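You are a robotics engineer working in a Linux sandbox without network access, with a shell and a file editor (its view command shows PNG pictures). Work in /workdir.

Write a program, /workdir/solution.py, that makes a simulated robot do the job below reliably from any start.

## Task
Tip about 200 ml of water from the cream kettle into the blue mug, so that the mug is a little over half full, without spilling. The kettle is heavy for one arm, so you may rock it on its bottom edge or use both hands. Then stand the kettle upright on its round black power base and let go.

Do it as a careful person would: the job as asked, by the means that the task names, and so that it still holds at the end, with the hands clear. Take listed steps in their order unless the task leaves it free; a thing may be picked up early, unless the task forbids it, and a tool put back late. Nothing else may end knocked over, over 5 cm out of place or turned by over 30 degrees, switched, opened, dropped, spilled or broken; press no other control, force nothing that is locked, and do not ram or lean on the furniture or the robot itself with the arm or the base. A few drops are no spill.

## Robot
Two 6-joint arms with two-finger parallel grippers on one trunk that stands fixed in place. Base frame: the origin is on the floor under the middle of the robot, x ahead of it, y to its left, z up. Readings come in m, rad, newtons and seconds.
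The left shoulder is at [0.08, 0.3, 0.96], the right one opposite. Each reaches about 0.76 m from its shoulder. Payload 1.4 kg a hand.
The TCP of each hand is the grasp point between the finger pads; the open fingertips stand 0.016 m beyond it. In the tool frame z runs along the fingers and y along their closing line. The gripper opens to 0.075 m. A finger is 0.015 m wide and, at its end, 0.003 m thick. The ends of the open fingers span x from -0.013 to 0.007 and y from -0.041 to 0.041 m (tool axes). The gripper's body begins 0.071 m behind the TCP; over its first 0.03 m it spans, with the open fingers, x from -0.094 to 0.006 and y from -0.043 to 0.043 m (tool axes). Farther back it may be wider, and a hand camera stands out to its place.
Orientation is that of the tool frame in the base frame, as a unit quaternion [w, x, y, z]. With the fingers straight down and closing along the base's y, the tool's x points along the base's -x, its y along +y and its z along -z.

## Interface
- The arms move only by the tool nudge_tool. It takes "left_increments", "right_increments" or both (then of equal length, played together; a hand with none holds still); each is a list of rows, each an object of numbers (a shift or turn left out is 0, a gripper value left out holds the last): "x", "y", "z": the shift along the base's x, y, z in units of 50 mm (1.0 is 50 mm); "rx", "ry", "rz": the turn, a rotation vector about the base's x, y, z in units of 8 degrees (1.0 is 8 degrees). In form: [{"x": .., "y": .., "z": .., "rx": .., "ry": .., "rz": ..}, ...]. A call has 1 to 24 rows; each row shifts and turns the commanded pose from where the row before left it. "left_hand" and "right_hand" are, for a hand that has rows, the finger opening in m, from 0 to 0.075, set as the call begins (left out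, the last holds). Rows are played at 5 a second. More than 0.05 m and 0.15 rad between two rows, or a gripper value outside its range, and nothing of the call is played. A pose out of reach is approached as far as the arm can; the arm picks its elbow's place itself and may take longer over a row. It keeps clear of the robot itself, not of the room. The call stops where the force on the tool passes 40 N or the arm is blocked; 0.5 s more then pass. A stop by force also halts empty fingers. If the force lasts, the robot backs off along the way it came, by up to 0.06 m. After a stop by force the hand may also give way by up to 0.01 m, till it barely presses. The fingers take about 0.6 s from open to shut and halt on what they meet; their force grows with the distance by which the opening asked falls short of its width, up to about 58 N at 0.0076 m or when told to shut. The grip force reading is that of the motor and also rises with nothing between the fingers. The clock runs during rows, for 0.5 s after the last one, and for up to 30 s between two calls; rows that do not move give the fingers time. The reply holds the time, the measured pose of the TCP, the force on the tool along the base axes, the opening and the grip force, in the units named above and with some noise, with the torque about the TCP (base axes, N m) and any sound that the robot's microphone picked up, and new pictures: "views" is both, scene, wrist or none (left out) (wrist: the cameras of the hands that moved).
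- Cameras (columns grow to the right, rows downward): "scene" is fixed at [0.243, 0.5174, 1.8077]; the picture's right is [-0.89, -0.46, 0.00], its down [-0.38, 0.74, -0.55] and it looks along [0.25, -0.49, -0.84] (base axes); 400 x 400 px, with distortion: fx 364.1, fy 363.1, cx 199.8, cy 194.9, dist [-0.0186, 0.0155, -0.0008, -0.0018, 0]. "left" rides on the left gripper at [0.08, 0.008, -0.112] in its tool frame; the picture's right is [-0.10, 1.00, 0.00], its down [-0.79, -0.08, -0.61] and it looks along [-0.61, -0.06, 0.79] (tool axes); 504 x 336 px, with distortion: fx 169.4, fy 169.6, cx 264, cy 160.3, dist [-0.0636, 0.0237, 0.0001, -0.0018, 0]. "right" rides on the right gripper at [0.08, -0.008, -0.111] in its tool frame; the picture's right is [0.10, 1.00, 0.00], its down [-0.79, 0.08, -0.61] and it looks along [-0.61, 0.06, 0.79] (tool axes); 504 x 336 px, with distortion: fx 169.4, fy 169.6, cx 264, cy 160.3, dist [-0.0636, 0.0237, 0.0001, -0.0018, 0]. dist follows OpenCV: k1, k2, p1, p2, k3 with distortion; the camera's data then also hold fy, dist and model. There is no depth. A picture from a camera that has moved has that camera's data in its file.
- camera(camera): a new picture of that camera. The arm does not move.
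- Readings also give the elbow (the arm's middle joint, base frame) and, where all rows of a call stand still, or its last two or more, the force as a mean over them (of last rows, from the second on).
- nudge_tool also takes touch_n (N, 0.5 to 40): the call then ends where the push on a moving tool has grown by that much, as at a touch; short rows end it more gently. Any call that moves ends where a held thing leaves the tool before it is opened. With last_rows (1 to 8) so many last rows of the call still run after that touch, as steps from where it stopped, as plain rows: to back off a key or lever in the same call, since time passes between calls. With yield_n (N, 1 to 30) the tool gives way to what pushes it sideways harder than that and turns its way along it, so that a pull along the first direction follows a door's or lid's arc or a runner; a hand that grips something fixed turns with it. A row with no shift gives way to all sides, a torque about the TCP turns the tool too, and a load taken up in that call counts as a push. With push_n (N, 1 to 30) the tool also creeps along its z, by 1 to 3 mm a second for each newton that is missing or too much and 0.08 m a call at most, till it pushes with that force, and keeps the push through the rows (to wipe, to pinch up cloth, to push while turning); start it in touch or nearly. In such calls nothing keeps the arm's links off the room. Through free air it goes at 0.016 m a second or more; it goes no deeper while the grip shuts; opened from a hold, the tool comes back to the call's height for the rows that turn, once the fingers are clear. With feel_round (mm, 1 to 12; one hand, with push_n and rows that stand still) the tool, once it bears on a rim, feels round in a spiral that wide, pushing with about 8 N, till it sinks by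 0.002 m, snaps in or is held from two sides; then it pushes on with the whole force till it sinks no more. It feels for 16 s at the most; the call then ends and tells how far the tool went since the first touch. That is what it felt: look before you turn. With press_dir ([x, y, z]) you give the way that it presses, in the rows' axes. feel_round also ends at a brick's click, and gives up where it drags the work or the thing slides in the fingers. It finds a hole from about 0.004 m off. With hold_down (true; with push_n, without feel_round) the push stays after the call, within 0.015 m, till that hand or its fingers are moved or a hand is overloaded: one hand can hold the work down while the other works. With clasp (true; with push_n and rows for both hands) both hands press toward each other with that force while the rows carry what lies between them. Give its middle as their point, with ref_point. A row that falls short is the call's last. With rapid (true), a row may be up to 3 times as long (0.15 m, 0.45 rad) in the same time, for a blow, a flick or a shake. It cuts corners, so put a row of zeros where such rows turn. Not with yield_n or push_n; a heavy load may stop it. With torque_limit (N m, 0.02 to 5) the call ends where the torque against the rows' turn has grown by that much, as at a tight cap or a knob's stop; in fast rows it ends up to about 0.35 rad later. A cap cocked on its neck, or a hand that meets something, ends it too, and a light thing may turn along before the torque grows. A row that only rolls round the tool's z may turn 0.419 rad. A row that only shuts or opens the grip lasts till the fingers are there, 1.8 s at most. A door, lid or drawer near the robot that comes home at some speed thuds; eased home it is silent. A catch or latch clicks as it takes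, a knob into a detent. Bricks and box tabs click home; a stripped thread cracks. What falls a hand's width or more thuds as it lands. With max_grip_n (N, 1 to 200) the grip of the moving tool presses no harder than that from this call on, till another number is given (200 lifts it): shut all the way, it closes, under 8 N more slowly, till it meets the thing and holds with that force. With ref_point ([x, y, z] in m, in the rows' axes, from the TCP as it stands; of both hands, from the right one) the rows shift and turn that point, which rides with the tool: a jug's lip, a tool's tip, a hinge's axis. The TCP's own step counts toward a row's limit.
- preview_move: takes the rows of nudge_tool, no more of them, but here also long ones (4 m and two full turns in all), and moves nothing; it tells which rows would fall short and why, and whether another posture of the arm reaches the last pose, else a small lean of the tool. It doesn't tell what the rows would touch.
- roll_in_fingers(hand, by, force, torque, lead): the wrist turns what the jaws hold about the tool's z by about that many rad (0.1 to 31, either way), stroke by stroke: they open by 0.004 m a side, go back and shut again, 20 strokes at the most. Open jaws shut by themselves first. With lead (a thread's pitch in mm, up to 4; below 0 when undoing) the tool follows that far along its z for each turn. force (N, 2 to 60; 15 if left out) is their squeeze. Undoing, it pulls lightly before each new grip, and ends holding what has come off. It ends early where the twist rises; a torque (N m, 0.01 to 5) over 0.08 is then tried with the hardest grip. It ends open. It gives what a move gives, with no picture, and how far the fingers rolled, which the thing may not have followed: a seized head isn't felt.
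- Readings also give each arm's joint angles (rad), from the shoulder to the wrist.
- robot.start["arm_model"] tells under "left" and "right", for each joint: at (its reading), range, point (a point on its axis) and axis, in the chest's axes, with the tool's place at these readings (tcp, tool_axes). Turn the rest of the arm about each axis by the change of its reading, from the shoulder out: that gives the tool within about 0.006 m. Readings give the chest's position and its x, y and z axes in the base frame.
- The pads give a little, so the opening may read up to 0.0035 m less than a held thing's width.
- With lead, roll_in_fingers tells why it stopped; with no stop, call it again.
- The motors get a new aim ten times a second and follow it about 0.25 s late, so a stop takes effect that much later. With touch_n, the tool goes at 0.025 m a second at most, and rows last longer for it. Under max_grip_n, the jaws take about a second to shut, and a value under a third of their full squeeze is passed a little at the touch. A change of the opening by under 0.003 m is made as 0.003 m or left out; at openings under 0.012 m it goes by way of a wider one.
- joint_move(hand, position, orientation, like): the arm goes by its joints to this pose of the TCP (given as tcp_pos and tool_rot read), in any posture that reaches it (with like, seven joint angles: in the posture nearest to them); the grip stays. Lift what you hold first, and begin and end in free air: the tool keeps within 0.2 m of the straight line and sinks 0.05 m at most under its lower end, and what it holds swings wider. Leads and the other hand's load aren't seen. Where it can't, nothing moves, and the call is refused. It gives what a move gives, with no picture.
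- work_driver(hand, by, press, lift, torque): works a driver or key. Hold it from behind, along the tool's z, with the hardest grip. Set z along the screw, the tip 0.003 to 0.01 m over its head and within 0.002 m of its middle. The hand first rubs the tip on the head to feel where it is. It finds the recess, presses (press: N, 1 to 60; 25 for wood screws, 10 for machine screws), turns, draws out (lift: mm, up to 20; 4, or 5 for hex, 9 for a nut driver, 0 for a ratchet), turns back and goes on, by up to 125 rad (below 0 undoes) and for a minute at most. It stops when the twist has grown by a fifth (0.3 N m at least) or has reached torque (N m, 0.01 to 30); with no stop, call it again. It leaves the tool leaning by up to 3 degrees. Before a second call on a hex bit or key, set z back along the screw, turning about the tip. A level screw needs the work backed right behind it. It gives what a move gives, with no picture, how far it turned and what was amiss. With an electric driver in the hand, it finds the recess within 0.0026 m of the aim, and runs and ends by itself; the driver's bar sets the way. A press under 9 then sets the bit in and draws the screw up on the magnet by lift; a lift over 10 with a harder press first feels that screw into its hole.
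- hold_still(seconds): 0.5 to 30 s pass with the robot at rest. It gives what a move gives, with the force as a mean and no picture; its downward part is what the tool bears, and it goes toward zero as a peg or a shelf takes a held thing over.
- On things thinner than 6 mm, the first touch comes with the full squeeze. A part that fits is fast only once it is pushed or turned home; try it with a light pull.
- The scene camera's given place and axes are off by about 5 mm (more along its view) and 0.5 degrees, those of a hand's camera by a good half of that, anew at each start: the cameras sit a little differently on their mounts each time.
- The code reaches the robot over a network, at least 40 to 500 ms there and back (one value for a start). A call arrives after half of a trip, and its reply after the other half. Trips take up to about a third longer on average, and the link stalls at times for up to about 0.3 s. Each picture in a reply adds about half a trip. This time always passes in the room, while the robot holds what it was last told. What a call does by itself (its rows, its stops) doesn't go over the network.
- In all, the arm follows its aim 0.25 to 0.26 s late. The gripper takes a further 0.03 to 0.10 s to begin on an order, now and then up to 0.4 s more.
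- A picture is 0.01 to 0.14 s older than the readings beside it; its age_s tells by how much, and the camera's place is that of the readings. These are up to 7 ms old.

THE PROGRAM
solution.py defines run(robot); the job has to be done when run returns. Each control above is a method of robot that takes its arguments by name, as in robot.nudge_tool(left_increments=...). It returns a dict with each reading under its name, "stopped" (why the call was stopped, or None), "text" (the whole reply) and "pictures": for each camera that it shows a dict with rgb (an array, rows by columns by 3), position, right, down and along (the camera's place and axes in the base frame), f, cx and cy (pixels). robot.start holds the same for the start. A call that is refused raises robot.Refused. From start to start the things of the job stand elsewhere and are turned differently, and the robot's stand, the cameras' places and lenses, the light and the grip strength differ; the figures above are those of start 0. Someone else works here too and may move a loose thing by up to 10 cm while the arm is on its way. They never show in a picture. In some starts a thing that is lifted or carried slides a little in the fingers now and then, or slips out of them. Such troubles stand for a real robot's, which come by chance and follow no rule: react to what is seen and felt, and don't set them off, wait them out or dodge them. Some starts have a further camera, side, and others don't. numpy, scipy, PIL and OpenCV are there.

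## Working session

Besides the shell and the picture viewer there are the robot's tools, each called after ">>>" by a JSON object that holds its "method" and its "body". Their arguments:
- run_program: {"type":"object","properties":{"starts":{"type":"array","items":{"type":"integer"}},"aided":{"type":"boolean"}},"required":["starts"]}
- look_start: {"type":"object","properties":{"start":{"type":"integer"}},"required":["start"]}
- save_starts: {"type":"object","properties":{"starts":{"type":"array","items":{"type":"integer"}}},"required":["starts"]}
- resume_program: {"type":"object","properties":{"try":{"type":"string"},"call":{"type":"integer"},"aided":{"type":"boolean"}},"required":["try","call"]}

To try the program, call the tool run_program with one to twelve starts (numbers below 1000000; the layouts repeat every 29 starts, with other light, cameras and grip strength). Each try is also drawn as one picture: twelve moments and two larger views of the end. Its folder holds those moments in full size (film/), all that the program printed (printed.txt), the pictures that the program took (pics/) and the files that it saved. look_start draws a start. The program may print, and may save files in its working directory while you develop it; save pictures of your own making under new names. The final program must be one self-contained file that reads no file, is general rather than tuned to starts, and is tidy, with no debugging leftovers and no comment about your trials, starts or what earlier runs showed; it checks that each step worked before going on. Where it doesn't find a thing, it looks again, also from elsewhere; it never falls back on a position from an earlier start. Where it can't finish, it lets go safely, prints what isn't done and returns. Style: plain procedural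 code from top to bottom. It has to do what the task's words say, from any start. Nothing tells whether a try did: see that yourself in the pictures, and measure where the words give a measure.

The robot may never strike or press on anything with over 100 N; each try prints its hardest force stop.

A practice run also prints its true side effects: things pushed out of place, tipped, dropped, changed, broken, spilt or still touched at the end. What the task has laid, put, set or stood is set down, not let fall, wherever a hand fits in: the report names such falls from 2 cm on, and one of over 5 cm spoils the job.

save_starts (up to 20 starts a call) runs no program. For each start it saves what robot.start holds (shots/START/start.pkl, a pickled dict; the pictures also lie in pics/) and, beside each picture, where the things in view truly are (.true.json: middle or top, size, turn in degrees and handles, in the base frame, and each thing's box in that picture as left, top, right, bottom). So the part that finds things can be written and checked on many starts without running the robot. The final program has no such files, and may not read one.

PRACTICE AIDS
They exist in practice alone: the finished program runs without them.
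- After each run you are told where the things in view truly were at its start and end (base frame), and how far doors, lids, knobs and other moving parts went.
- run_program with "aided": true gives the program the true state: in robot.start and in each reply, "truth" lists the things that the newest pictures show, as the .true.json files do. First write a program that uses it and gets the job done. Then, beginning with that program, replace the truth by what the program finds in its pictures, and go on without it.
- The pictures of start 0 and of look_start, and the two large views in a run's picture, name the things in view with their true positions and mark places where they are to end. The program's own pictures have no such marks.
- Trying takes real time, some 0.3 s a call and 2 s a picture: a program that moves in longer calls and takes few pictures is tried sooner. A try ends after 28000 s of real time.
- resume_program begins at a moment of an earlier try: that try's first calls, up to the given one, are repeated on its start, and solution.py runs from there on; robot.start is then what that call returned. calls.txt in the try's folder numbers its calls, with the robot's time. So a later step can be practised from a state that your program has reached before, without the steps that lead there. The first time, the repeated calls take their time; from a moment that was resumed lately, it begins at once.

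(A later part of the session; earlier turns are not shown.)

```bash
cd /workdir; cat src/20_see.py
```

```text
# The things. A kettle's axes stand on the middle of its foot, x toward the spout; a mug's x is its handle.
BENCH, FOOT, MUG_HEIGHT = 0.86, 0.876, 0.095
HANDLE = [(-0.066, 0, 0.1783), (-0.1052, 0, 0.1783), (-0.1219, 0, 0.1598), (-0.1268, 0, 0.0692), (-0.1165, 0, 0.0467), (-0.08, 0, 0.0355)]
BEAK = [(0.0564, -0.0236, 0.196), (0.0795, 0, 0.196), (0.0564, 0.0236, 0.196)]
FINGER = [[(0.005, 0.0033, 0.015), (0.005, 0.0072, -0.008), (0.005, 0.0162, -0.03), (0.005, 0.0236, -0.048)],
          [(-0.0088, 0, 0.013), (-0.0198, 0, 0), (-0.0319, 0, -0.02), (-0.0463, 0, -0.04)]]

# Kinds of edges: the thing's side of it is darker, bluer or just different.
DARK, BLUE, ANY = 0, 1, 2


def kettle_radius(z):
    return 0.0815 - 0.1122 * z


def ring(radius, z, count):
    angles = np.linspace(-np.pi, np.pi, count, endpoint=False)
    return np.c_[radius * np.cos(angles), radius * np.sin(angles), np.full(count, z)]


def edge(points, inside, kind, keep=True, closed=False):
    """Rows of an outline: a point, its tangent, the way to the thing's own side, and the kind of edge."""
    along = np.roll(points, -1, 0) - np.roll(points, 1, 0) if closed else np.gradient(points, axis=0)
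    inward = inside - points
    along, inward = (v / np.linalg.norm(v, axis=1, keepdims=True) for v in (along, inward))
    return np.c_[points, along, inward, np.full(len(points), kind), np.broadcast_to(keep, len(points))]


def path_through(corners, count):
    """Evenly spaced points on a path through corners."""
    path = np.array(corners)
    lengths = np.r_[0, np.cumsum(np.linalg.norm(np.diff(path, axis=0), axis=1))]
    return np.stack([np.interp(np.linspace(0, lengths[-1], count), lengths, c) for c in path.T], 1)


def tube_edges(path, radius, eye, kind):
    aside = np.cross(np.gradient(path, axis=0), eye - path)
    aside *= radius / np.linalg.norm(aside, axis=1, keepdims=True)
    return [edge(path + sign * aside, path, kind) for sign in (-1, 1)]


def cone_edges(low, high, eye, kind, count):
    """The two sides of a cone's silhouette, between rings given as (radius, z)."""
    slope = (high[0] - low[0]) / (high[1] - low[1])
    half = np.arccos(np.clip((low[0] + slope * (eye[2] - low[1])) / flat(eye), -1, 1))
    radii, heights = np.linspace(low, high, count).T
    axis = heights[:, None] * UP
    return [edge(axis + radii[:, None] * unit(bearing(eye) + sign * half), axis, kind, 0 < half < np.pi) for sign in (-1, 1)]


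def facing(points, eye):
    """How squarely the wall of a round body faces eye at these points."""
    return (points * (eye - points))[:, :2].sum(1) / flat(points.T) / np.linalg.norm(eye - points, axis=1)


def drop_hidden(rows, eye, radius_at, top):
    """Unmarks the rows that lie behind a round body."""
    sight = eye - rows[:, :3]
    sight /= np.linalg.norm(sight, axis=1, keepdims=True)
    probe = rows[:, None, :3] + sight[:, None] * np.linspace(0.004, 0.24, 40)[:, None]
    z = probe[..., 2]
    within = (z > 0) & (z < top) & (np.hypot(probe[..., 0], probe[..., 1]) < radius_at(z) - 0.0015)
    rows[within.any(1), 10] = 0
    return rows


def dome_edge(centre, radius, half_height, eye, count):
    """The silhouette of a flattened dark ball."""
    scale = np.array([radius, radius, half_height])
    sight = (eye - centre) / scale
    across = unit(bearing(sight) + np.pi / 2)
    circle = ring(np.sqrt(1 - 1 / (sight @ sight)), 0, count)[:, :2] @ [across, np.cross(sight, across) / np.linalg.norm(sight)]
    return edge(centre + (sight / (sight @ sight) + circle) * scale, centre, DARK, closed=True)


def kettle_outline(eye):
    """The lid, its knob, the beak, the dark foot, the water gauge, the sides and the handle, as seen from eye."""
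    band = ring(kettle_radius(0.016), 0.016, 64)
    heights = np.r_[np.linspace(0.034, 0.1374, 12), 0.1374, np.linspace(0.1374, 0.034, 12), 0.034]
    angles = 77.8 * DEG + np.r_[np.full(12, -0.0125), 0, np.full(12, 0.0125), 0] / kettle_radius(heights)
    gauge = np.c_[kettle_radius(heights) * np.cos(angles), kettle_radius(heights) * np.sin(angles), heights]
    lid = dome_edge(np.array([0, 0, 0.1973]), 0.0592, 0.0095, eye, 56)
    knob = dome_edge(np.array([0.013, 0, 0.2202]), 0.0113, 0.0061, eye, 16)
    behind = knob[:, :3] + (knob[:, :3] - eye) * (knob[:, 2:3] - 0.2) / np.maximum(eye[2] - knob[:, 2:3], 1e-3)
    knob[:, 10] = flat(behind.T) > 0.064
    body = np.vstack([lid, knob, edge(path_through(BEAK, 10), 0.196 * UP, ANY),
                      edge(band, band - UP, DARK, facing(band, eye) > 0.25, closed=True),
                      edge(gauge, gauge.mean(0), DARK, facing(gauge, eye) > 0.25, closed=True),
                      *cone_edges((kettle_radius(0.03), 0.03), (kettle_radius(0.18), 0.18), eye, ANY, 14)])
    sight = (eye - body[:, :3]) / np.linalg.norm(eye - body[:, :3], axis=1, keepdims=True)
    offset = path_through(HANDLE, 40)[None] - body[:, None, :3]
    ahead = (offset * sight[:, None]).sum(2)
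    body[((ahead > 0) & ((offset**2).sum(2) - ahead**2 < 0.015**2)).any(1), 10] = 0
    return drop_hidden(np.vstack([body, *tube_edges(path_through(HANDLE, 22), 0.0108, eye, DARK)]), eye, kettle_radius, 0.198)


def base_outline(eye):
    low, high = ring(0.0894, BENCH - FOOT, 48), ring(0.0894, 0.004, 48)
    front = facing(low, eye) > 0
    return np.vstack([edge(low, 0 * UP, DARK, front, closed=True), edge(high, 0 * UP, DARK, ~front, closed=True)])


def covered_base_outline(eye):
    return drop_hidden(base_outline(eye), eye, lambda z: kettle_radius(z) + 0.008, 0.2)


def mug_outline(eye):
    rim, foot = ring(0.0393, MUG_HEIGHT, 36), ring(0.037, 0.002, 36)
    bow = np.linspace(-1.3, 1.3, 12)
    handle = np.c_[0.039 + 0.0318 * np.cos(bow), 0 * bow, 0.053 + 0.0318 * np.sin(bow)]
    rows = np.vstack([edge(rim, MUG_HEIGHT * UP, ANY, closed=True), edge(foot, 0.01 * UP, BLUE, facing(foot, eye) > 0, closed=True),
                      *cone_edges((0.037, 0.012), (0.0393, 0.085), eye, BLUE, 8), *tube_edges(handle, 0.006, eye, ANY)])
    return drop_hidden(rows, eye, lambda z: 0.038, 0.094)


def finger_outline(half):
    """Both fingers, so far from the middle, as their hand's camera sees them."""
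    sides = [(path_through(corners, 20) + [0, half, 0]) * [1, sign, 1] for corners in FINGER for sign in (-1, 1)]
    return np.vstack([edge(points, points.mean(0) + UP, ANY) for points in sides])


def project(picture, points):
    """Pixels of points in the base frame."""
    offset = points - picture["position"]
    depth = np.maximum(offset @ picture["along"], 0.01)
    x, y = (np.clip(offset @ picture[way] / depth, -2, 2) for way in ("right", "down"))
    k1, k2, p1, p2, k3 = picture.get("dist", np.zeros(5))
    r2 = x * x + y * y
    grow = 1 + r2 * (k1 + r2 * (k2 + r2 * k3))
    u = x * grow + 2 * p1 * x * y + p2 * (r2 + 2 * x * x)
    v = y * grow + 2 * p2 * x * y + p1 * (r2 + 2 * y * y)
    return np.stack([picture["f"] * u + picture["cx"], picture.get("fy", picture["f"]) * v + picture["cy"]], -1)


def robot_mask(picture, camera):
    """The pixels that the robot's own arms and hands may cover."""
    mask = np.zeros(picture["rgb"].shape[:2], np.uint8)
    for side in SHOULDER:
        place, axes = measured(side)
        half = grip_width(side) / 2
        parts = [[(x, sign * y, z) for z, xs, ys in ((0.018, (-0.013, 0.007), (half, half + 0.004)),
                                                     (-0.062, (-0.09, 0.007), (half, half + 0.028))) for x in xs for y in ys] for sign in (-1, 1)]
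        parts.append([(x, y, z) for x in (-0.094, 0.008) for y in (-0.05, 0.05) for z in (-0.055, -0.14)])
        for part in parts:
            corners = project(picture, place + np.array(part) @ axes.T)
            cv2.fillConvexPoly(mask, cv2.convexHull(corners.astype(np.int32)), 1)
        if side != camera:
            points = arm_points(side, joints_for(side, place, axes)[0])[0]
            for point in np.vstack([np.linspace(a, b, 8) for a, b in zip(points[:3], points[1:4])]):
                depth = (point - picture["position"]) @ picture["along"]
                if depth > 0.08:
                    cv2.circle(mask, project(picture, point).astype(int).tolist(), int(0.05 * picture["f"] / depth), 1, -1)
    return cv2.dilate(mask, np.ones((7, 7), np.uint8))


def prepare(picture, camera):
    """Adds layers to a picture: brightness and warmth of colour against the light nearby, and 1 where the robot isn't in the way."""
    picture = {key: np.array(value, float) if key in ("position", "right", "down", "along") else value
               for key, value in picture.items()}
    rgb = cv2.GaussianBlur(picture["rgb"].astype(np.float32), (0, 0), 0.7)
    light = cv2.GaussianBlur(rgb.mean(2), (0, 0), 12) + 30
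    shade, warmth = rgb.mean(2) / light, (rgb[..., 0] - rgb[..., 2]) / light
    picture["layers"] = np.dstack([shade, warmth, 1 - robot_mask(picture, camera)]).astype(np.float32)
    picture["camera"], picture["joints"] = camera, read_joints(camera) if camera in SHOULDER else None
    return picture


def sample(layers, pixels):
    """The layers at pixels of any shape; 0 beyond the picture."""
    grid = pixels.reshape(-1, pixels.shape[-2], 2).astype(np.float32)
    values = [cv2.remap(layers, part[..., 0], part[..., 1], cv2.INTER_LINEAR) for part in np.array_split(grid, len(grid) // 30000 + 1)]
    return np.concatenate(values).reshape(*pixels.shape[:-1], -1)


def edge_strength(layers, pixels, normals, kinds, gap=1.0):
    """How well the picture shows edges of these kinds at pixels (..., n, 2), and whether they can be seen."""
    inner, outer = sample(layers, pixels + gap * normals), sample(layers, pixels - gap * normals)
    darker, bluer = np.moveaxis(outer - inner, -1, 0)[:2]
    strength = np.where(kinds == DARK, darker, np.where(kinds == BLUE, bluer, np.hypot(darker, 1.5 * bluer)))
    seen = np.minimum(inner[..., 2], outer[..., 2]) > 0.99
    return np.maximum(strength, 0) * seen, seen


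def true_camera(picture, errors):
    """The picture with its camera where it truly is."""
    camera, error = picture["camera"], errors[CAMERAS[picture["camera"]]]
    axes = np.c_[picture["right"], picture["down"], picture["along"]]
    position, axes = picture["position"] + axes @ error[9:], axes @ turn(error[6:9])
    if picture["joints"] is not None:
        (read, read_tool), (place, tool) = (pose_for(camera, picture["joints"] + extra) for extra in (0, error[:6]))
        position, axes = place + tool @ read_tool.T @ (position - read), tool @ read_tool.T @ axes
    return {**picture, "position": position, "right": axes[:, 0], "down": axes[:, 1], "along": axes[:, 2]}


def outline_in(picture, model, values):
    """A model's visible outline: its pixels, normals and kinds, and a function for how the pixels move with each value.

    The values are the cameras' errors followed by those of the model."""
    eye = true_camera(picture, values)["position"]
    parts = [outline((eye - origin) @ axes) for outline, origin, axes in model(values[48:])]
    parts = [rows[rows[:, 10] > 0] for rows in parts]

    def pixels(values, nudge=None):
        points = [origin + (rows[:, :3] + (0 if nudge is None else 0.001 * rows[:, nudge:nudge + 3])) @ axes.T
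                  for rows, (_, origin, axes) in zip(parts, model(values[48:]))]
        return project(true_camera(picture, values), np.vstack(points))

    def slopes():
        result = np.zeros((*here.shape, len(values)))
        for column in np.r_[CAMERAS[picture["camera"]], 48:len(values)]:
            result[..., column] = (pixels(values + 1e-4 * (np.arange(len(values)) == column)) - here) / 1e-4
        return result

    here = pixels(values)
    along, inward = pixels(values, 3) - here, pixels(values, 6) - here
    normals = along[:, ::-1] * [1, -1] / (np.linalg.norm(along, axis=1, keepdims=True) + 1e-9)
    normals *= np.sign((normals * inward).sum(1, keepdims=True))
    return here, normals, np.vstack(parts)[:, 9], slopes


def nearest_edges(picture, model, values, reach):
    """For each point of the outline: how far off the picture's edge is, the trust in that, whether it is in sight, and its slopes."""
    here, normals, kinds, slopes = outline_in(picture, model, values)
    offsets = np.arange(-reach, reach + 0.1, 0.25)
    strength, seen = edge_strength(picture["layers"], here + offsets[:, None, None] * normals, normals, kinds)
    best = np.argmax(strength * np.exp(-(offsets[:, None] / (2.4 * reach)) ** 2), 0)
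    miss, height = offsets[best], strength[best, np.arange(len(best))]
    trust = np.clip((height - 0.03) / 0.12, 0, 1) * seen.all(0) * (np.abs(miss) < reach)
    return miss, trust, seen.all(0), (slopes() * normals[..., None]).sum(1)


def refine(pictures, model, values, prior, doubt, reaches=(6, 4, 3, 2, 2)):
    """Pulls a model onto the edges in pictures, against a prior and the doubt (covariance) in it.

    Gives the values, the doubt that is left and, for each picture, the share of its edges found and the share in sight."""
    for reach in reaches:
        views = [nearest_edges(picture, model, values, reach) for picture in pictures]
        miss, trust, _, slopes = (np.concatenate(part) for part in zip(*views))
        step = np.zeros(len(values))
        for _ in range(4):
            weight = trust / (1 + ((miss - slopes @ step) / (0.3 * reach)) ** 2) / 2.0**2
            left = np.linalg.solve(np.eye(len(values)) + doubt @ slopes.T @ (weight[:, None] * slopes), doubt)
            step = prior - values + left @ slopes.T @ (weight * (miss - slopes @ (prior - values)))
        values = values + step
    found = [(trust * np.exp(-0.5 * (miss - slopes @ step) ** 2)).sum() / max(seen.sum(), 1) for miss, trust, seen, slopes in views]
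    return values, (left + left.T) / 2, np.array(found), np.array([view[2].mean() for view in views])


def best_shift(picture, model, values, span, step=2.0):
    """The shift in pixels, up to span, at which the outline fits the picture best, and how well it does there."""
    here, normals, kinds, _ = outline_in(picture, model, values)
    steps = np.arange(-span, span + 0.1, step)
    shifts = np.stack(np.meshgrid(steps, steps), -1).reshape(-1, 1, 2)
    strength, seen = edge_strength(picture["layers"], here + shifts, normals, kinds, 0.5 + step)
    scores = (np.minimum(strength, 0.3) - 0.1 * seen).sum(1)
    return shifts[np.argmax(scores), 0], scores.max()


def shifted(picture, model, values, doubt, shift):
    """The likeliest values that move the outline by shift pixels, and the doubt that is left."""
    slopes = outline_in(picture, model, values)[3]().mean(0)
    gain = doubt @ slopes.T @ np.linalg.inv(slopes @ doubt @ slopes.T + 0.25 * np.eye(2))
    return values + gain @ shift, doubt - gain @ slopes @ doubt


def kettle_axes(spout, tilt=0.0, lean=0.0):
    return about("z", spout) @ about("x", lean) @ about("y", tilt)


def standing_kettle(values):
    """Values: the kettle's x, y and spout bearing, and the base's offset from it."""
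    x, y, spout, base_x, base_y = values
    return [(kettle_outline, np.array([x, y, FOOT]), about("z", spout)),
            (covered_base_outline, np.array([x + base_x, y + base_y, FOOT]), np.eye(3))]


def resting_kettle(values):
    """Values: x and y of the middle of the kettle's foot, its spout bearing, tilt and lean, and the base's x and y."""
    axes = kettle_axes(*values[2:5])
    return [(kettle_outline, np.r_[values[:2], FOOT + kettle_radius(0) * flat(axes[:, 2])], axes),
            (covered_base_outline, np.r_[values[5:], FOOT], np.eye(3))]


def bare_base(values):
    return [(base_outline, np.r_[values[:2], FOOT], np.eye(3))]


def standing_mug(values):
    """Values: the mug's x, y and handle bearing."""
    return [(mug_outline, np.array([values[0], values[1], BENCH]), about("z", values[2]))]


def patch(picture, places, radii, heights, angles):
    """Brightness and warmth on rings round each of many places; angles count from the camera's side. Neutral where hidden."""
    picture = true_camera(picture, state["errors"])
    toward = np.arctan2(*(picture["position"][:2] - places).T[::-1])[:, None, None] + np.array(angles)
    radii, heights = np.array(radii)[:, None], np.array(heights)[:, None]
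    points = np.stack(np.broadcast_arrays(places[:, :1, None] + radii * np.cos(toward), places[:, 1:, None] + radii * np.sin(toward), heights), -1)
    values = sample(picture["layers"], project(picture, points))
    return np.where(values[..., 2] > 0.99, values[..., 0], 0.7), values[..., 1] * (values[..., 2] > 0.99)


def kettle_likeness(picture, places):
    """A light body between a dark lid and a dark foot."""
    heights, front = np.array([0.04, 0.1, 0.16]), np.linspace(-1, 1, 5)
    body = patch(picture, places, kettle_radius(heights), FOOT + heights, front)[0]
    lid = patch(picture, places, [0.02, 0.045], [FOOT + 0.2] * 2, np.arange(6) * np.pi / 3)[0]
    foot = patch(picture, places, [0.083, 0.089], [FOOT + 0.006, FOOT - 0.005], front)[0]
    return body.mean((1, 2)) - np.maximum(lid.mean((1, 2)), foot.mean((1, 2)))


def base_likeness(picture, places):
    """A dark disc on a lighter bench."""
    around = np.arange(16) * np.pi / 8
    inside = patch(picture, places, [0.05, 0.078], [FOOT] * 2, around)[0]
    return patch(picture, places, [0.105], [BENCH], around)[0].mean((1, 2)) - inside.mean((1, 2))


def mug_likeness(picture, places):
    """A round rim with a blue side under it or a blue handle beside it."""
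    around, rim = np.arange(24) * np.pi / 12, BENCH + MUG_HEIGHT
    side = patch(picture, places, [0.038] * 2, [BENCH + 0.03, BENCH + 0.07], np.linspace(-1, 1, 5))[1]
    handle = patch(picture, places, [0.052, 0.066], [rim - 0.013, rim - 0.02], around)[1]
    blue = np.clip(np.maximum(-side.mean((1, 2)), -handle.mean(1).min(1)) / 0.12, 0, 1)
    shade, warmth = patch(picture, places[blue > 0.1], [0.036, 0.043], [rim] * 2, around)
    blue[blue <= 0.1] = 0
    blue[blue > 0] *= np.minimum(np.hypot(shade[:, 0] - shade[:, 1], 1.5 * (warmth[:, 0] - warmth[:, 1])) / 0.3, 1).mean(1)
    return blue


def search(picture, model, likeness, extra=(), near=None):
    """Looks for a thing all over the bench, or within 0.14 m of a place. Gives its values, or None."""
    places = np.stack(np.meshgrid(np.arange(0.2, 1.05, 0.004), np.arange(-0.7, 0.7, 0.004)), -1).reshape(-1, 2)
    if near is not None:
        places = places[np.linalg.norm(places - near[:2], axis=1) < 0.14]
    scores = likeness(picture, places)
    spread = np.r_[np.zeros(48), 0.02, 0.02, 0.3, extra]
    best, top = (0, None), scores.max()
    for _ in range(5):
        place, like = places[np.argmax(scores)], scores.max()
        if like <= max(0.6 * top, 0.2):
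            break
        scores[np.linalg.norm(places - place, axis=1) < 0.03] = 0
        trials = [np.r_[state["errors"], place, angle, np.zeros(len(extra))] for angle in np.arange(-180, 180, 6) * DEG]
        fits = [best_shift(picture, model, values, 4, 1.0) for values in trials]
        for index in np.argsort([-score for _, score in fits])[:3]:
            values = shifted(picture, model, trials[index], np.diag(spread**2 * (np.arange(len(spread)) < 50)), fits[index][0])[0]
            values, _, (found,), (in_sight,) = refine([picture], model, values, values, np.diag(spread**2), (3, 2, 2, 2))
            merit = best_shift(picture, model, values, 0, 1.0)[1]
            if found > 0.55 and in_sight > 0.55 and merit > best[0]:
                best = (merit, values[48:])
    return best[1]


def look(robot, camera):
    return prepare(robot.camera(camera=camera)["pictures"][camera], camera)


def fit(pictures, model, guess, spread, span=16, tries=4, learn=True):
    """Fits a model in pictures, starting from several guesses, and learns their cameras' errors.

    Gives the model's values, or None if the last picture doesn't show it. Others that don't are left out."""
    prior, random, best = np.r_[state["errors"], guess], np.random.default_rng(0), None
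    doubt = np.diag(np.r_[np.zeros(48), spread] ** 2)
    doubt[:48, :48] = state["doubt"] * learn
    for picture in pictures:
        if learn and picture["joints"] is not None:
            doubt[CAMERAS[picture["camera"]][:6], CAMERAS[picture["camera"]][:6]] += JOINT_PLAY**2
    for trial in range(tries):
        values, rest = random.multivariate_normal(prior, 0.3 * (trial > 0) * doubt, check_valid="ignore"), doubt
        for picture in pictures:
            values, rest = shifted(picture, model, values, rest, best_shift(picture, model, values, span)[0])
        values, rest, found, in_sight = refine(pictures, model, values, prior, doubt)
        if best is None or found @ in_sight > best[2] @ best[3]:
            best = values, rest, found, in_sight
        if best[2].min() > 0.75:
            break
    values, rest, found, in_sight = best
    DEBUG_FIT(pictures, model, values, prior, found, in_sight)
    shown = np.minimum(found / 0.45, in_sight / 0.25)
    if shown[:-1].min(initial=1) < 1:
        worst = np.argmin(shown[:-1])
        return fit(pictures[:worst] + pictures[worst + 1:], model, guess, spread, span, tries, learn)
    if shown[-1] < 1:
        return None
    if learn:
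        state["errors"], state["doubt"] = values[:48], rest[:48, :48]
    return values[48:]


def see_fingers(robot, side):
    """Learns from the fingers' place in its picture how a hand's camera sits on its mount."""
    picture = {**look(robot, side), "joints": None}
    picture["layers"][..., 2] = 1

    def fingers(_):
        return [(lambda eye: finger_outline(grip_width(side) / 2), *measured(side))]

    fit([picture], fingers, np.zeros(0), np.zeros(0), 8)
```

```bash
cd /workdir; cat src/30_plan.py src/40_take.py
```

```text
# Places on the kettle, in its own axes, and its weight with the water in N.
TOE, LIP = np.array([0.08, 0, 0]), np.array([0.0767, 0, 0.196])
BAR, KNOB = np.array([-0.1225, 0, 0.14]), np.array([0.013, 0, 0.215])
HAND_ON_BAR = hand(-85 * DEG, -5 * DEG)
MIDDLE_OF_MASS, WEIGHT = np.array([-0.004, 0, 0.085]), 14.0
RESTING, POISED = 0.15, 0.35

# Balls (x, y, z, radius) that cover a hand in its tool axes and the kettle in its own.
HAND_BALLS = np.array([[-0.003, 0, 0, 0.02], [-0.025, 0, -0.035, 0.04], [-0.044, 0, -0.09, 0.062],
                       [-0.044, 0, -0.15, 0.05], [0.07, 0, -0.115, 0.035], [0.025, 0, -0.13, 0.03]])
KETTLE_BALLS = np.array([[0, 0, 0.04, 0.09], [0, 0, 0.11, 0.08], [0, 0, 0.175, 0.07], [0.06, 0, 0.185, 0.025],
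                         [-0.11, 0, 0.06, 0.035], [-0.11, 0, 0.15, 0.04]])
CAMERA_PLACE = {"left": np.array([0.08, 0.008, -0.112]), "right": np.array([0.08, -0.008, -0.111])}
CAMERA_AXES = np.array([[0, 1, 0], [-0.79, 0, -0.61], [-0.61, 0, 0.79]])
OTHER = {"left": "right", "right": "left"}


def kettle_with(local, point, spout, tilt):
    """The kettle's origin and axes when a place on it is at point."""
    axes = kettle_axes(spout, tilt)
    return point - axes @ local, axes


def hand_on(origin, axes):
    """The hand's pose that goes with a pose of the held kettle."""
    place, tool = state["grasp"]
    return origin + axes @ place, axes @ tool


def kettle_in(point, axes):
    """The pose of the held kettle that goes with a pose of the hand."""
    place, tool = state["grasp"]
    return point - axes @ tool.T @ place, axes @ tool.T


def held_kettle(side, hand_pose=actual):
    return kettle_in(*hand_pose(side))


def carrying_load(origin, axes):
    lever = axes @ (MIDDLE_OF_MASS - state["grasp"][0])
    return state["weight"] * np.r_[UP, np.cross(lever, UP)]


def sag(side, kettle, load):
    """The way from the hand to its command when it holds the kettle in this pose."""
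    joints = joints_to(side, *hand_on(*kettle))[0]
    return pose_for(side, joints + give(side, joints, load) + DROOP)[0] - pose_for(side, joints)[0]


def placed(balls, origin, axes):
    return np.c_[origin + balls[:, :3] @ axes.T, balls[:, 3]]


def arm_balls(side, place, axes):
    points = arm_points(side, joints_for(side, place, axes)[0])[0]
    links = np.vstack([np.linspace(a, b, 5) for a, b in zip(points[:3], points[1:4])])
    return np.vstack([placed(HAND_BALLS, place, axes), np.c_[links, np.full(len(links), 0.045)]])


def gap(first, second):
    return (np.linalg.norm(first[:, None, :3] - second[None, :, :3], axis=2) - first[:, None, 3] - second[None, :, 3]).min()


def lip_pose(values):
    """The kettle's origin and axes for its lip's place and its spout bearing, tilt and lean."""
    axes = kettle_axes(*values[3:])
    return values[:3] - axes @ LIP, axes


def lip_values(origin, axes):
    return np.r_[origin + axes @ LIP, Rotation.from_matrix(axes).as_euler("ZXY")[[0, 2, 1]]]


def tipped_kettle(values):
    return [(kettle_outline, *lip_pose(values))]


def pouring_values(mug, spout, tilt, higher=0.0):
    """The lip is over the mug's near half, as low as it can be with the foot clear of what lies on the bench."""
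    drop = (kettle_axes(spout, tilt) @ (LIP - TOE))[2]
    lip = np.r_[mug[:2], max(BENCH + 0.125, BENCH + 0.085 + drop) + higher] - 0.014 * unit(spout)
    return np.r_[lip, spout, tilt, 0.0]


def pouring_cost(side, mug, spout):
    """Low where the arm sags little, has room to move and is far from its wrist's limits."""
    worst = 0
    for tilt in np.array([45, 65, 85]) * DEG:
        kettle = lip_pose(pouring_values(mug, spout, tilt))
        joints, spare = joints_to(side, *hand_on(*kettle))
        room = np.minimum(joints - JOINT_LOW, JOINT_HIGH - joints).min()
        balls = placed(KETTLE_BALLS, *kettle)
        worst = max(worst, np.linalg.norm(sag(side, kettle, carrying_load(*kettle))) + 0.15 * max(abs(joints[4]) - 66 * DEG, 0)
                    + 0.5 * max(12 * DEG - room, 0) + 2 * max(0.03 - spare, 0) + max(0.13 - (balls[:, 0] - balls[:, 3]).min(), 0))
    return worst


def pouring_way(side, mug):
    """The best bearing for the spout."""
    spouts = bearing(np.r_[mug[:2], 0] - SHOULDER[side]) + np.arange(-20, 121, 4) * DEG
    return min(spouts, key=lambda spout: pouring_cost(side, mug, spout))


def view_margin(points, eye, axes):
    """How far points lie inside the part of a hand's picture that its shut fingers leave free, as a tangent."""
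    right, down, along = CAMERA_AXES @ axes.T @ (points - eye).T
    across, down = np.abs(right) / np.maximum(along, 0.01), down / np.maximum(along, 0.01)
    return np.min([1.35 - across, 0.9 - np.abs(down), 0.8 * (across - 0.75 * down - 0.21)])


def watching_pose(side, mug, spout):
    """A pose from which this hand's camera looks into the mug and at the lip, clear of the kettle and the other arm."""
    sweep = [lip_pose(pouring_values(mug, spout, tilt * DEG)) for tilt in (45, 65, 85)]
    busy = np.vstack([np.vstack([placed(KETTLE_BALLS, *pose), arm_balls(OTHER[side], *hand_on(*pose))]) for pose in sweep])
    rim = np.r_[mug[:2], BENCH + MUG_HEIGHT]
    busy = np.vstack([busy, np.r_[rim, 0.04], np.r_[state["kettle"][:2], BENCH, 0.25]])
    wanted = rim + np.vstack([ring(0.04, -0.06, 8), ring(0.04, 0, 8), ring(0.02, 0.05, 4)])
    lid = sweep[1][0] + ring(0.05, 0.2, 8) @ sweep[1][1].T

    def pose(choice):
        around, elevation, distance, heading, pitch, roll = choice
        eye = rim + distance * (np.cos(elevation) * unit(around) + np.sin(elevation) * UP)
        axes = hand(bearing(rim - SHOULDER[side]) + heading, pitch, roll)
        return eye - axes @ CAMERA_PLACE[side], axes

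    def cost(choice):
        (around, elevation, distance), (place, axes) = choice[:3], pose(choice)
        eye, balls = place + axes @ CAMERA_PLACE[side], arm_balls(side, place, axes)
        lowest = (balls[:6, 2] - balls[:6, 3]).min()
        return (20 * max(0.03 - spare_reach(side, place, axes), 0) + 50 * max(0.035 - gap(balls, busy), 0)
                + 20 * max(BENCH + 0.13 - lowest, 0) + 4 * abs(distance - 0.17) + 3 * abs(elevation - 52 * DEG)
                + 0.8 * max(abs(wrap(around - spout)) - 98 * DEG, 0) + 3 * max(0.08 - view_margin(wanted, eye, axes), 0)
                + 0.15 * max(-view_margin(lid, eye, axes), 0))

    around = bearing(SHOULDER[side] - rim)
    bounds = [(around - 2.2, around + 2.2), (0.6, 1.2), (0.13, 0.28), (-1.4, 1.4), (-0.4, 1.5), (-2.0, 2.0)]
    results = [differential_evolution(cost, bounds, popsize=8, maxiter=80, seed=seed, polish=False) for seed in range(3)]
    return pose(min(results, key=lambda result: result.fun).x)


def park(robot, side, swing=35 * DEG):
    """Folds an arm up and out of the way."""
    swing *= np.sign(SHOULDER[side][1])
    place = sent(side)[0]
    if place[2] < BENCH + 0.11:
        move(robot, side, np.r_[place[:2], BENCH + 0.12])
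    return move(robot, side, SHOULDER[side] + 0.27 * unit(swing) + 0.16 * UP, hand(swing, 50 * DEG))


def find(robot, model, likeness, extra=(), near=None):
    """Searches the fixed cameras' pictures for a thing. Gives its values and the picture that showed it."""
    for camera in state["fixed"]:
        picture = look(robot, camera)
        values = search(picture, model, likeness, extra, near)
        if values is not None:
            return values, picture
    return None, None


def find_anywhere(robot, model, likeness, extra=(), free=tuple(SHOULDER)):
    """As find; if need be, it moves the free arms out of the way and looks with their cameras too."""
    values = find(robot, model, likeness, extra)[0]
    for swing in (70 * DEG, -15 * DEG, 15 * DEG):
        for side in free:
            if values is None and park(robot, side, swing):
                values = find(robot, model, likeness, extra)[0]
            if values is None:
                values = search(look(robot, side), model, likeness, extra)
    return values


def kettle_pose():
    x, y, spout = state["kettle"][:3]
    return np.array([x, y, FOOT]), kettle_axes(spout)


def sight_kettle(robot, side):
    """Finds the standing kettle anew, and where this hand truly is beside it."""
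    values, picture = find(robot, standing_kettle, kettle_likeness, (0.003, 0.003), state["kettle"])
    pictures = ([] if values is None else [picture]) + [look(robot, side)]
    values = fit(pictures, standing_kettle, state["kettle"] if values is None else values, [0.02, 0.02, 0.15, 0.003, 0.003],
                 16 if joint_error(side).any() else 44, 8)
    if values is not None:
        state["kettle"], state["base"] = values, values[:2] + values[3:]
    return values is not None


def kettle_stays(robot):
    """Just before a grasp: False if a fixed camera shows that the kettle has been moved."""
    values = find(robot, standing_kettle, kettle_likeness, (0.003, 0.003), state["kettle"])[0]
    return values is None or flat(values - state["kettle"]) < 0.012


def face_kettle(robot, side):
    """Looks at the kettle from well back, and from elsewhere if that fails."""
    for aside in (0, 20, -20):
        centre = kettle_pose()[0]
        heading = bearing(centre - SHOULDER[side]) + aside * DEG
        move(robot, side, centre - 0.3 * unit(heading) + 0.24 * UP, hand(heading, 45 * DEG), opening=0.06)
        settle(robot, side, 0.008)
        if sight_kettle(robot, side):
            return True
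        park(robot, side)
        values = find_anywhere(robot, standing_kettle, kettle_likeness, (0.003, 0.003))
        if values is None:
            break
        state["kettle"] = values
    return False


def handy_spout(side):
    """The spout's bearing at which this hand reaches the standing kettle's handle best."""
    return bearing(np.r_[state["base"], 0] - SHOULDER[side]) + 58 * DEG


def wanted_turn(side):
    return wrap(handy_spout(side) - state["kettle"][2])


def knob_stroke(side):
    """The grasp on the knob and the turn that the arm's reach allows in one go. At full stretch the fingertips have to do."""
    (centre, axes), angle, choices = kettle_pose(), wanted_turn(side), []
    knob = centre + axes @ KNOB
    for half in np.linspace(min(abs(angle) / 2, 30 * DEG), min(abs(angle) / 2, 8 * DEG), 8):
        for short in (0, 0.003, 0.006, 0.009):
            tool, spin = hand(bearing(knob - SHOULDER[side]) - np.sign(angle) * half, -7 * DEG), about("z", 2 * np.sign(angle) * half)
            place = knob - short * tool[:, 2]
            spare = min(spare_reach(side, place, tool), spare_reach(side, centre + spin @ (place - centre), spin @ tool))
            choices.append((0.02 * half - 0.6 * short + min(spare, 0.01) + min(spare, 0.002), place, tool, 2 * np.sign(angle) * half))
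    return max(choices, key=lambda choice: choice[0])[1:]


def let_go(robot, side, opening):
    """Opens the fingers once the arm has stopped pushing."""
    for _ in range(4):
        restart_from_here(side, told=state[side]["told"])
        follow(robot, side, [sent(side)] * 3)
        set_fingers(robot, side, opening)
        if grip_width(side) > opening - 0.008:
            break


def turn_once(robot, side):
    """Takes the lid's knob and turns the kettle on its base by one stroke."""
    place, axes, angle = knob_stroke(side)
    heading, before = bearing(axes[:, 2]), kettle_pose()[0]
    move(robot, side, place - 0.15 * unit(heading) + 0.035 * UP, hand(heading, 27 * DEG))
    if not sight_kettle(robot, side) or flat(kettle_pose()[0] - before) > 0.025:
        return
    place, axes, angle = knob_stroke(side)
    if (move(robot, side, place - 0.07 * unit(heading) + 0.025 * UP, axes, 3 * DEG) and kettle_stays(robot)
            and move(robot, side, place - 0.015 * unit(heading) + 0.012 * UP, axes, 2 * DEG) and move(robot, side, place, axes, 1.5 * DEG)):
        settle(robot, side, 0.004)
        set_fingers(robot, side, 0.0, 35, 7)
        DEBUG_SAY(robot, side, f"knob spare {spare_reach(side, place, axes) * 1000:.0f} turn {angle / DEG:.0f}")
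        if 0.008 < grip_width(side) < 0.028:
            centre, shares = kettle_pose()[0], np.r_[eased(int(abs(angle) / (3 * DEG)) + 2), 1, 1]
            spins = [about("z", angle * share) for share in shares]
            follow(robot, side, [(centre + spin @ (place - centre), spin @ axes) for spin in spins],
                   loads=[np.r_[0, 0, 0, 0, 0, 0.3 * np.sign(angle)]] * len(spins))
            DEBUG_SAY(robot, side, "turned")
        let_go(robot, side, 0.06)
    place, axes = sent(side)
    move(robot, side, place + 0.02 * UP - 0.025 * axes[:, 2], pace=2 * DEG)
    move(robot, side, place + 0.03 * UP - 0.11 * axes[:, 2], pace=3 * DEG)


def turn_kettle(robot, side):
    for _ in range(8):
        if not face_kettle(robot, side):
            return False
        if abs(wanted_turn(side)) < 9 * DEG:
            return True
        turn_once(robot, side)
    return abs(wanted_turn(side)) < 25 * DEG


def handle_grasp():
    origin, axes = kettle_pose()
    return origin + axes @ BAR, axes @ HAND_ON_BAR


def holds_handle(side):
    return 0.016 < grip_width(side) < 0.029


def note_grasp(side, origin, axes):
    place, tool = actual(side)
    state["grasp"] = axes.T @ (place - origin), axes.T @ tool


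def see_grasp(robot, side):
    """Measures in the hand's own picture how the kettle sits in the fingers."""
    origin, axes = held_kettle(side)

    def kettle_in_hand(values):
        turned = axes @ turn(values[3:])
        return [(kettle_outline, origin + axes @ BAR + values[:3] - turned @ BAR, turned)]

    values = fit([look(robot, side)], kettle_in_hand, np.zeros(6), np.repeat([0.005, 4 * DEG], 3), learn=False)
    if values is not None:
        note_grasp(side, *kettle_in_hand(values)[0][1:])
    return values is not None


def take_handle(robot, side):
    """Takes the handle from the side, one finger between it and the kettle."""
    before, axes = handle_grasp()
    heading = bearing(axes[:, 2])
    move(robot, side, before - 0.14 * unit(heading) + 0.08 * UP, hand(heading + 10 * DEG, 30 * DEG), opening=0.05)
    if not sight_kettle(robot, side) or flat(handle_grasp()[0] - before) > 0.025:
        return False
    place, axes = handle_grasp()
    if (move(robot, side, place - 0.07 * axes[:, 2] + 0.05 * UP, axes) and move(robot, side, place - 0.05 * axes[:, 2], pace=2 * DEG)
            and settle(robot, side) and kettle_stays(robot) and move(robot, side, place, axes, 2 * DEG) and settle(robot, side)):
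        set_fingers(robot, side, 0.0, rows=6)
        DEBUG_SAY(robot, side, "handle")
        note_grasp(side, *kettle_pose())
        if holds_handle(side) and see_grasp(robot, side):
            return True
        let_go(robot, side, 0.05)
    leave_handle(robot, side)
    return False


def leave_handle(robot, side):
    place, axes = sent(side)
    move(robot, side, place - 0.055 * axes[:, 2], pace=2 * DEG)
    move(robot, side, place - 0.09 * axes[:, 2] + 0.11 * UP)
```

```bash
cd /workdir; cat src/50_carry.py
```

```text
def resting_load(origin, axes, share):
    """What the hand exerts to balance the kettle on its toe and to take a share of its weight off the toe."""
    lever = axes @ (state["grasp"][0] - TOE)
    way = np.cross(axes[:, 1], lever)
    moment = np.cross(axes @ (MIDDLE_OF_MASS - TOE), state["weight"] * UP) @ axes[:, 1]
    load = share * carrying_load(origin, axes) + (1 - share) * np.r_[moment * way / (way @ way), 0, 0, 0]
    return load * min(np.arccos(min(axes[2, 2], 1)) / (4 * DEG), 1)


def in_air(origin, axes):
    return (origin + axes @ TOE)[2] > FOOT + 0.035


def carry(robot, side, poses, shares=1.0):
    """Takes the held kettle through poses, bearing these shares of its weight. False if it was stopped or lost."""
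    loads = [resting_load(*pose, share) for pose, share in zip(poses, np.broadcast_to(shares, len(poses)))]
    if follow(robot, side, [hand_on(*pose) for pose in poses], loads=loads):
        return holds_handle(side)
    state["reply"] = robot.hold_still(seconds=1.5)
    joints, kettle = read_joints(side), held_kettle(side)
    load = resting_load(*kettle, 1.0 if in_air(*kettle) else 0.0) * holds_handle(side)
    restart_from_here(side, told=pose_for(side, joints + DROOP + 0.9 * give(side, joints, load)))
    return False


def flight(side, resting):
    """Poses from the kettle on its toe into the air. Stretched out, the arm sags too far to pause, so it goes in one call:
    the shoulder draws it up, and the wrist turns across."""
    low = joints_for(side, *hand_on(*on_toe(resting)))[0]
    swing, shoulder, elbow = low[0] + 8 * DEG, 0.0, min(low[2], 75 * DEG)
    axes = hand_on(UP, kettle_axes(swing + 14 * DEG, 35 * DEG))[1]
    high = joints_for(side, SHOULDER[side] + 0.4 * unit(swing) + axes @ WRIST_TO_TCP, axes)[0]
    high[1:4] = shoulder, elbow, high[1:4].sum() - shoulder - elbow
    return [kettle_in(*pose_for(side, low + (high - low) * share ** np.array([2, 1, 1, 1, 2, 2]))) for share in np.r_[0, 0, eased(19), 1]]


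def swing_kettle(robot, side, goal):
    """Carries the kettle through the air to these values of lip and angles."""
    for _ in range(2):
        start = lip_values(*held_kettle(side, sent))
        way = np.r_[goal[:3] - start[:3], wrap(goal[3:] - start[3:])]
        count = int(max(np.linalg.norm(way[:3]) / 0.015, np.abs(way[3:]).max() / (2 * DEG))) + 2
        if holds_handle(side) and carry(robot, side, [lip_pose(start + way * share) for share in np.r_[eased(count), 1]]):
            return True
    return False


def on_toe(values):
    """The kettle's origin and axes for the x and y of its toe on the base, its spout bearing and its tilt."""
    return kettle_with(TOE, np.r_[values[:2], FOOT], *values[2:])


def toe_values(ahead, spout, tilt):
    """The toe so far ahead of the base's middle."""
    return np.r_[state["base"] + ahead * unit(spout)[:2], spout, tilt]


def rock(robot, side, values, upward):
    """Tips the standing kettle onto its toe, or lets it down from there."""
    shares = np.r_[eased(7), 1] if upward else np.r_[1 - eased(10), 0, 0]
    return carry(robot, side, [on_toe(values * [1, 1, 1, share]) for share in shares], RESTING * shares)


def walk(robot, side, start, goal, shares, rows=16):
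    """Slides the toe across the base. The hand bears these shares of the weight before, meanwhile and after."""
    poses = [on_toe(start + (goal - start) * share) for share in np.r_[0, 0, eased(rows), 1, 1, 1, 1]]
    return carry(robot, side, poses, np.interp(np.arange(rows + 6), [-1, 2, rows + 2, rows + 4], np.array(shares)[[0, 1, 1, 2]]))


def over_base(side, ahead):
    """Where the kettle takes off and lands: tipped well forward, its handle turned toward the shoulder."""
    return toe_values(ahead, handy_spout(side) - 23 * DEG, 22 * DEG)


def lift_kettle(robot, side):
    """Rocks the kettle onto its toe, draws it back across the base till the shoulder can bear it, and lifts it."""
    origin, axes = kettle_pose()
    rocked, drawn = np.r_[(origin + axes @ TOE)[:2], state["kettle"][2], 9 * DEG], over_base(side, -0.05)
    poses = flight(side, drawn)
    if rock(robot, side, rocked, True) and walk(robot, side, rocked, drawn, (RESTING, 0.55, POISED)):
        TELL(robot, side, "walked")
        carry(robot, side, poses, np.interp(np.arange(len(poses)), [-1, 2], [POISED, 1]))
        TELL(robot, side, "lifted")
    return holds_handle(side) and in_air(*held_kettle(side))


def sight_base(robot):
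    values, picture = find(robot, bare_base, base_likeness, near=state["base"])
    if values is not None:
        values = fit([picture], bare_base, values[:2], [0.01, 0.01], 4, 1, learn=False)
    if values is not None:
        state["base"] = values
    return values is not None


def land_kettle(robot, side):
    """Finds the base again and brings the kettle down with its toe on the middle of it."""
    see_grasp(robot, side)
    sight_base(robot)
    for _ in range(3):
        base, poses = state["base"], flight(side, over_base(side, 0.0))[::-1]
        swing_kettle(robot, side, lip_values(*poses[0]))
        if not sight_base(robot) or flat(state["base"] - base) < 0.008:
            break
    if holds_handle(side):
        carry(robot, side, poses, np.interp(np.arange(len(poses)), [15, 19, 21], [1, 0.85, POISED]))
    TELL(robot, side, "landed")


def seat_miss(robot, guess):
    """How far the kettle's foot is from the middle of its base and how much it leans; None if no camera shows it."""
    pictures = [look(robot, camera) for camera in state["fixed"]]
    for order in (pictures[::-1], pictures):
        values = fit(order, resting_kettle, np.r_[guess, 0, 0, state["base"]], [0.01, 0.01, 4 * DEG, 2 * DEG, 2 * DEG, 0.006, 0.006], 8, 4, learn=False)
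        if values is not None:
            state["kettle"], state["base"] = np.r_[values[:3], values[5:] - values[:2]], values[5:]
            return values[:2] - values[5:], flat(values[3:5])
    return None


def seat_kettle(robot, side):
    """Slides the toe to the base's far rim and lets the kettle down; shifts it till it stands in the middle."""
    origin, axes = held_kettle(side, sent)
    start = np.r_[(origin + axes @ TOE)[:2], lip_values(origin, axes)[3:5]]
    seat = toe_values(TOE[0], handy_spout(side), 10 * DEG)
    if start[3] < 5 * DEG:
        start[3] = seat[3]
        rock(robot, side, start, True)
    walk(robot, side, start, seat, (POISED, 0.85, RESTING))
    for tries_left in range(4, -1, -1):
        rock(robot, side, seat, False)
        seen = seat_miss(robot, np.r_[held_kettle(side)[0][:2], seat[2]])
        TELL(robot, side, f"down {seen}")
        if seen is None or (flat(seen[0]) < 0.005 and seen[1] < 1.5 * DEG) or not tries_left or not holds_handle(side):
            break
        start, seat = seat, seat - np.r_[1.3 * seen[0], 0, 0]
        rock(robot, side, start, True)
        walk(robot, side, start, seat, (RESTING, 0.9, RESTING), 6)


def kettle_seated(robot):
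    seen = seat_miss(robot, state["kettle"][:3])
    return seen is not None and flat(seen[0]) < 0.009 and seen[1] < 1.8 * DEG
```

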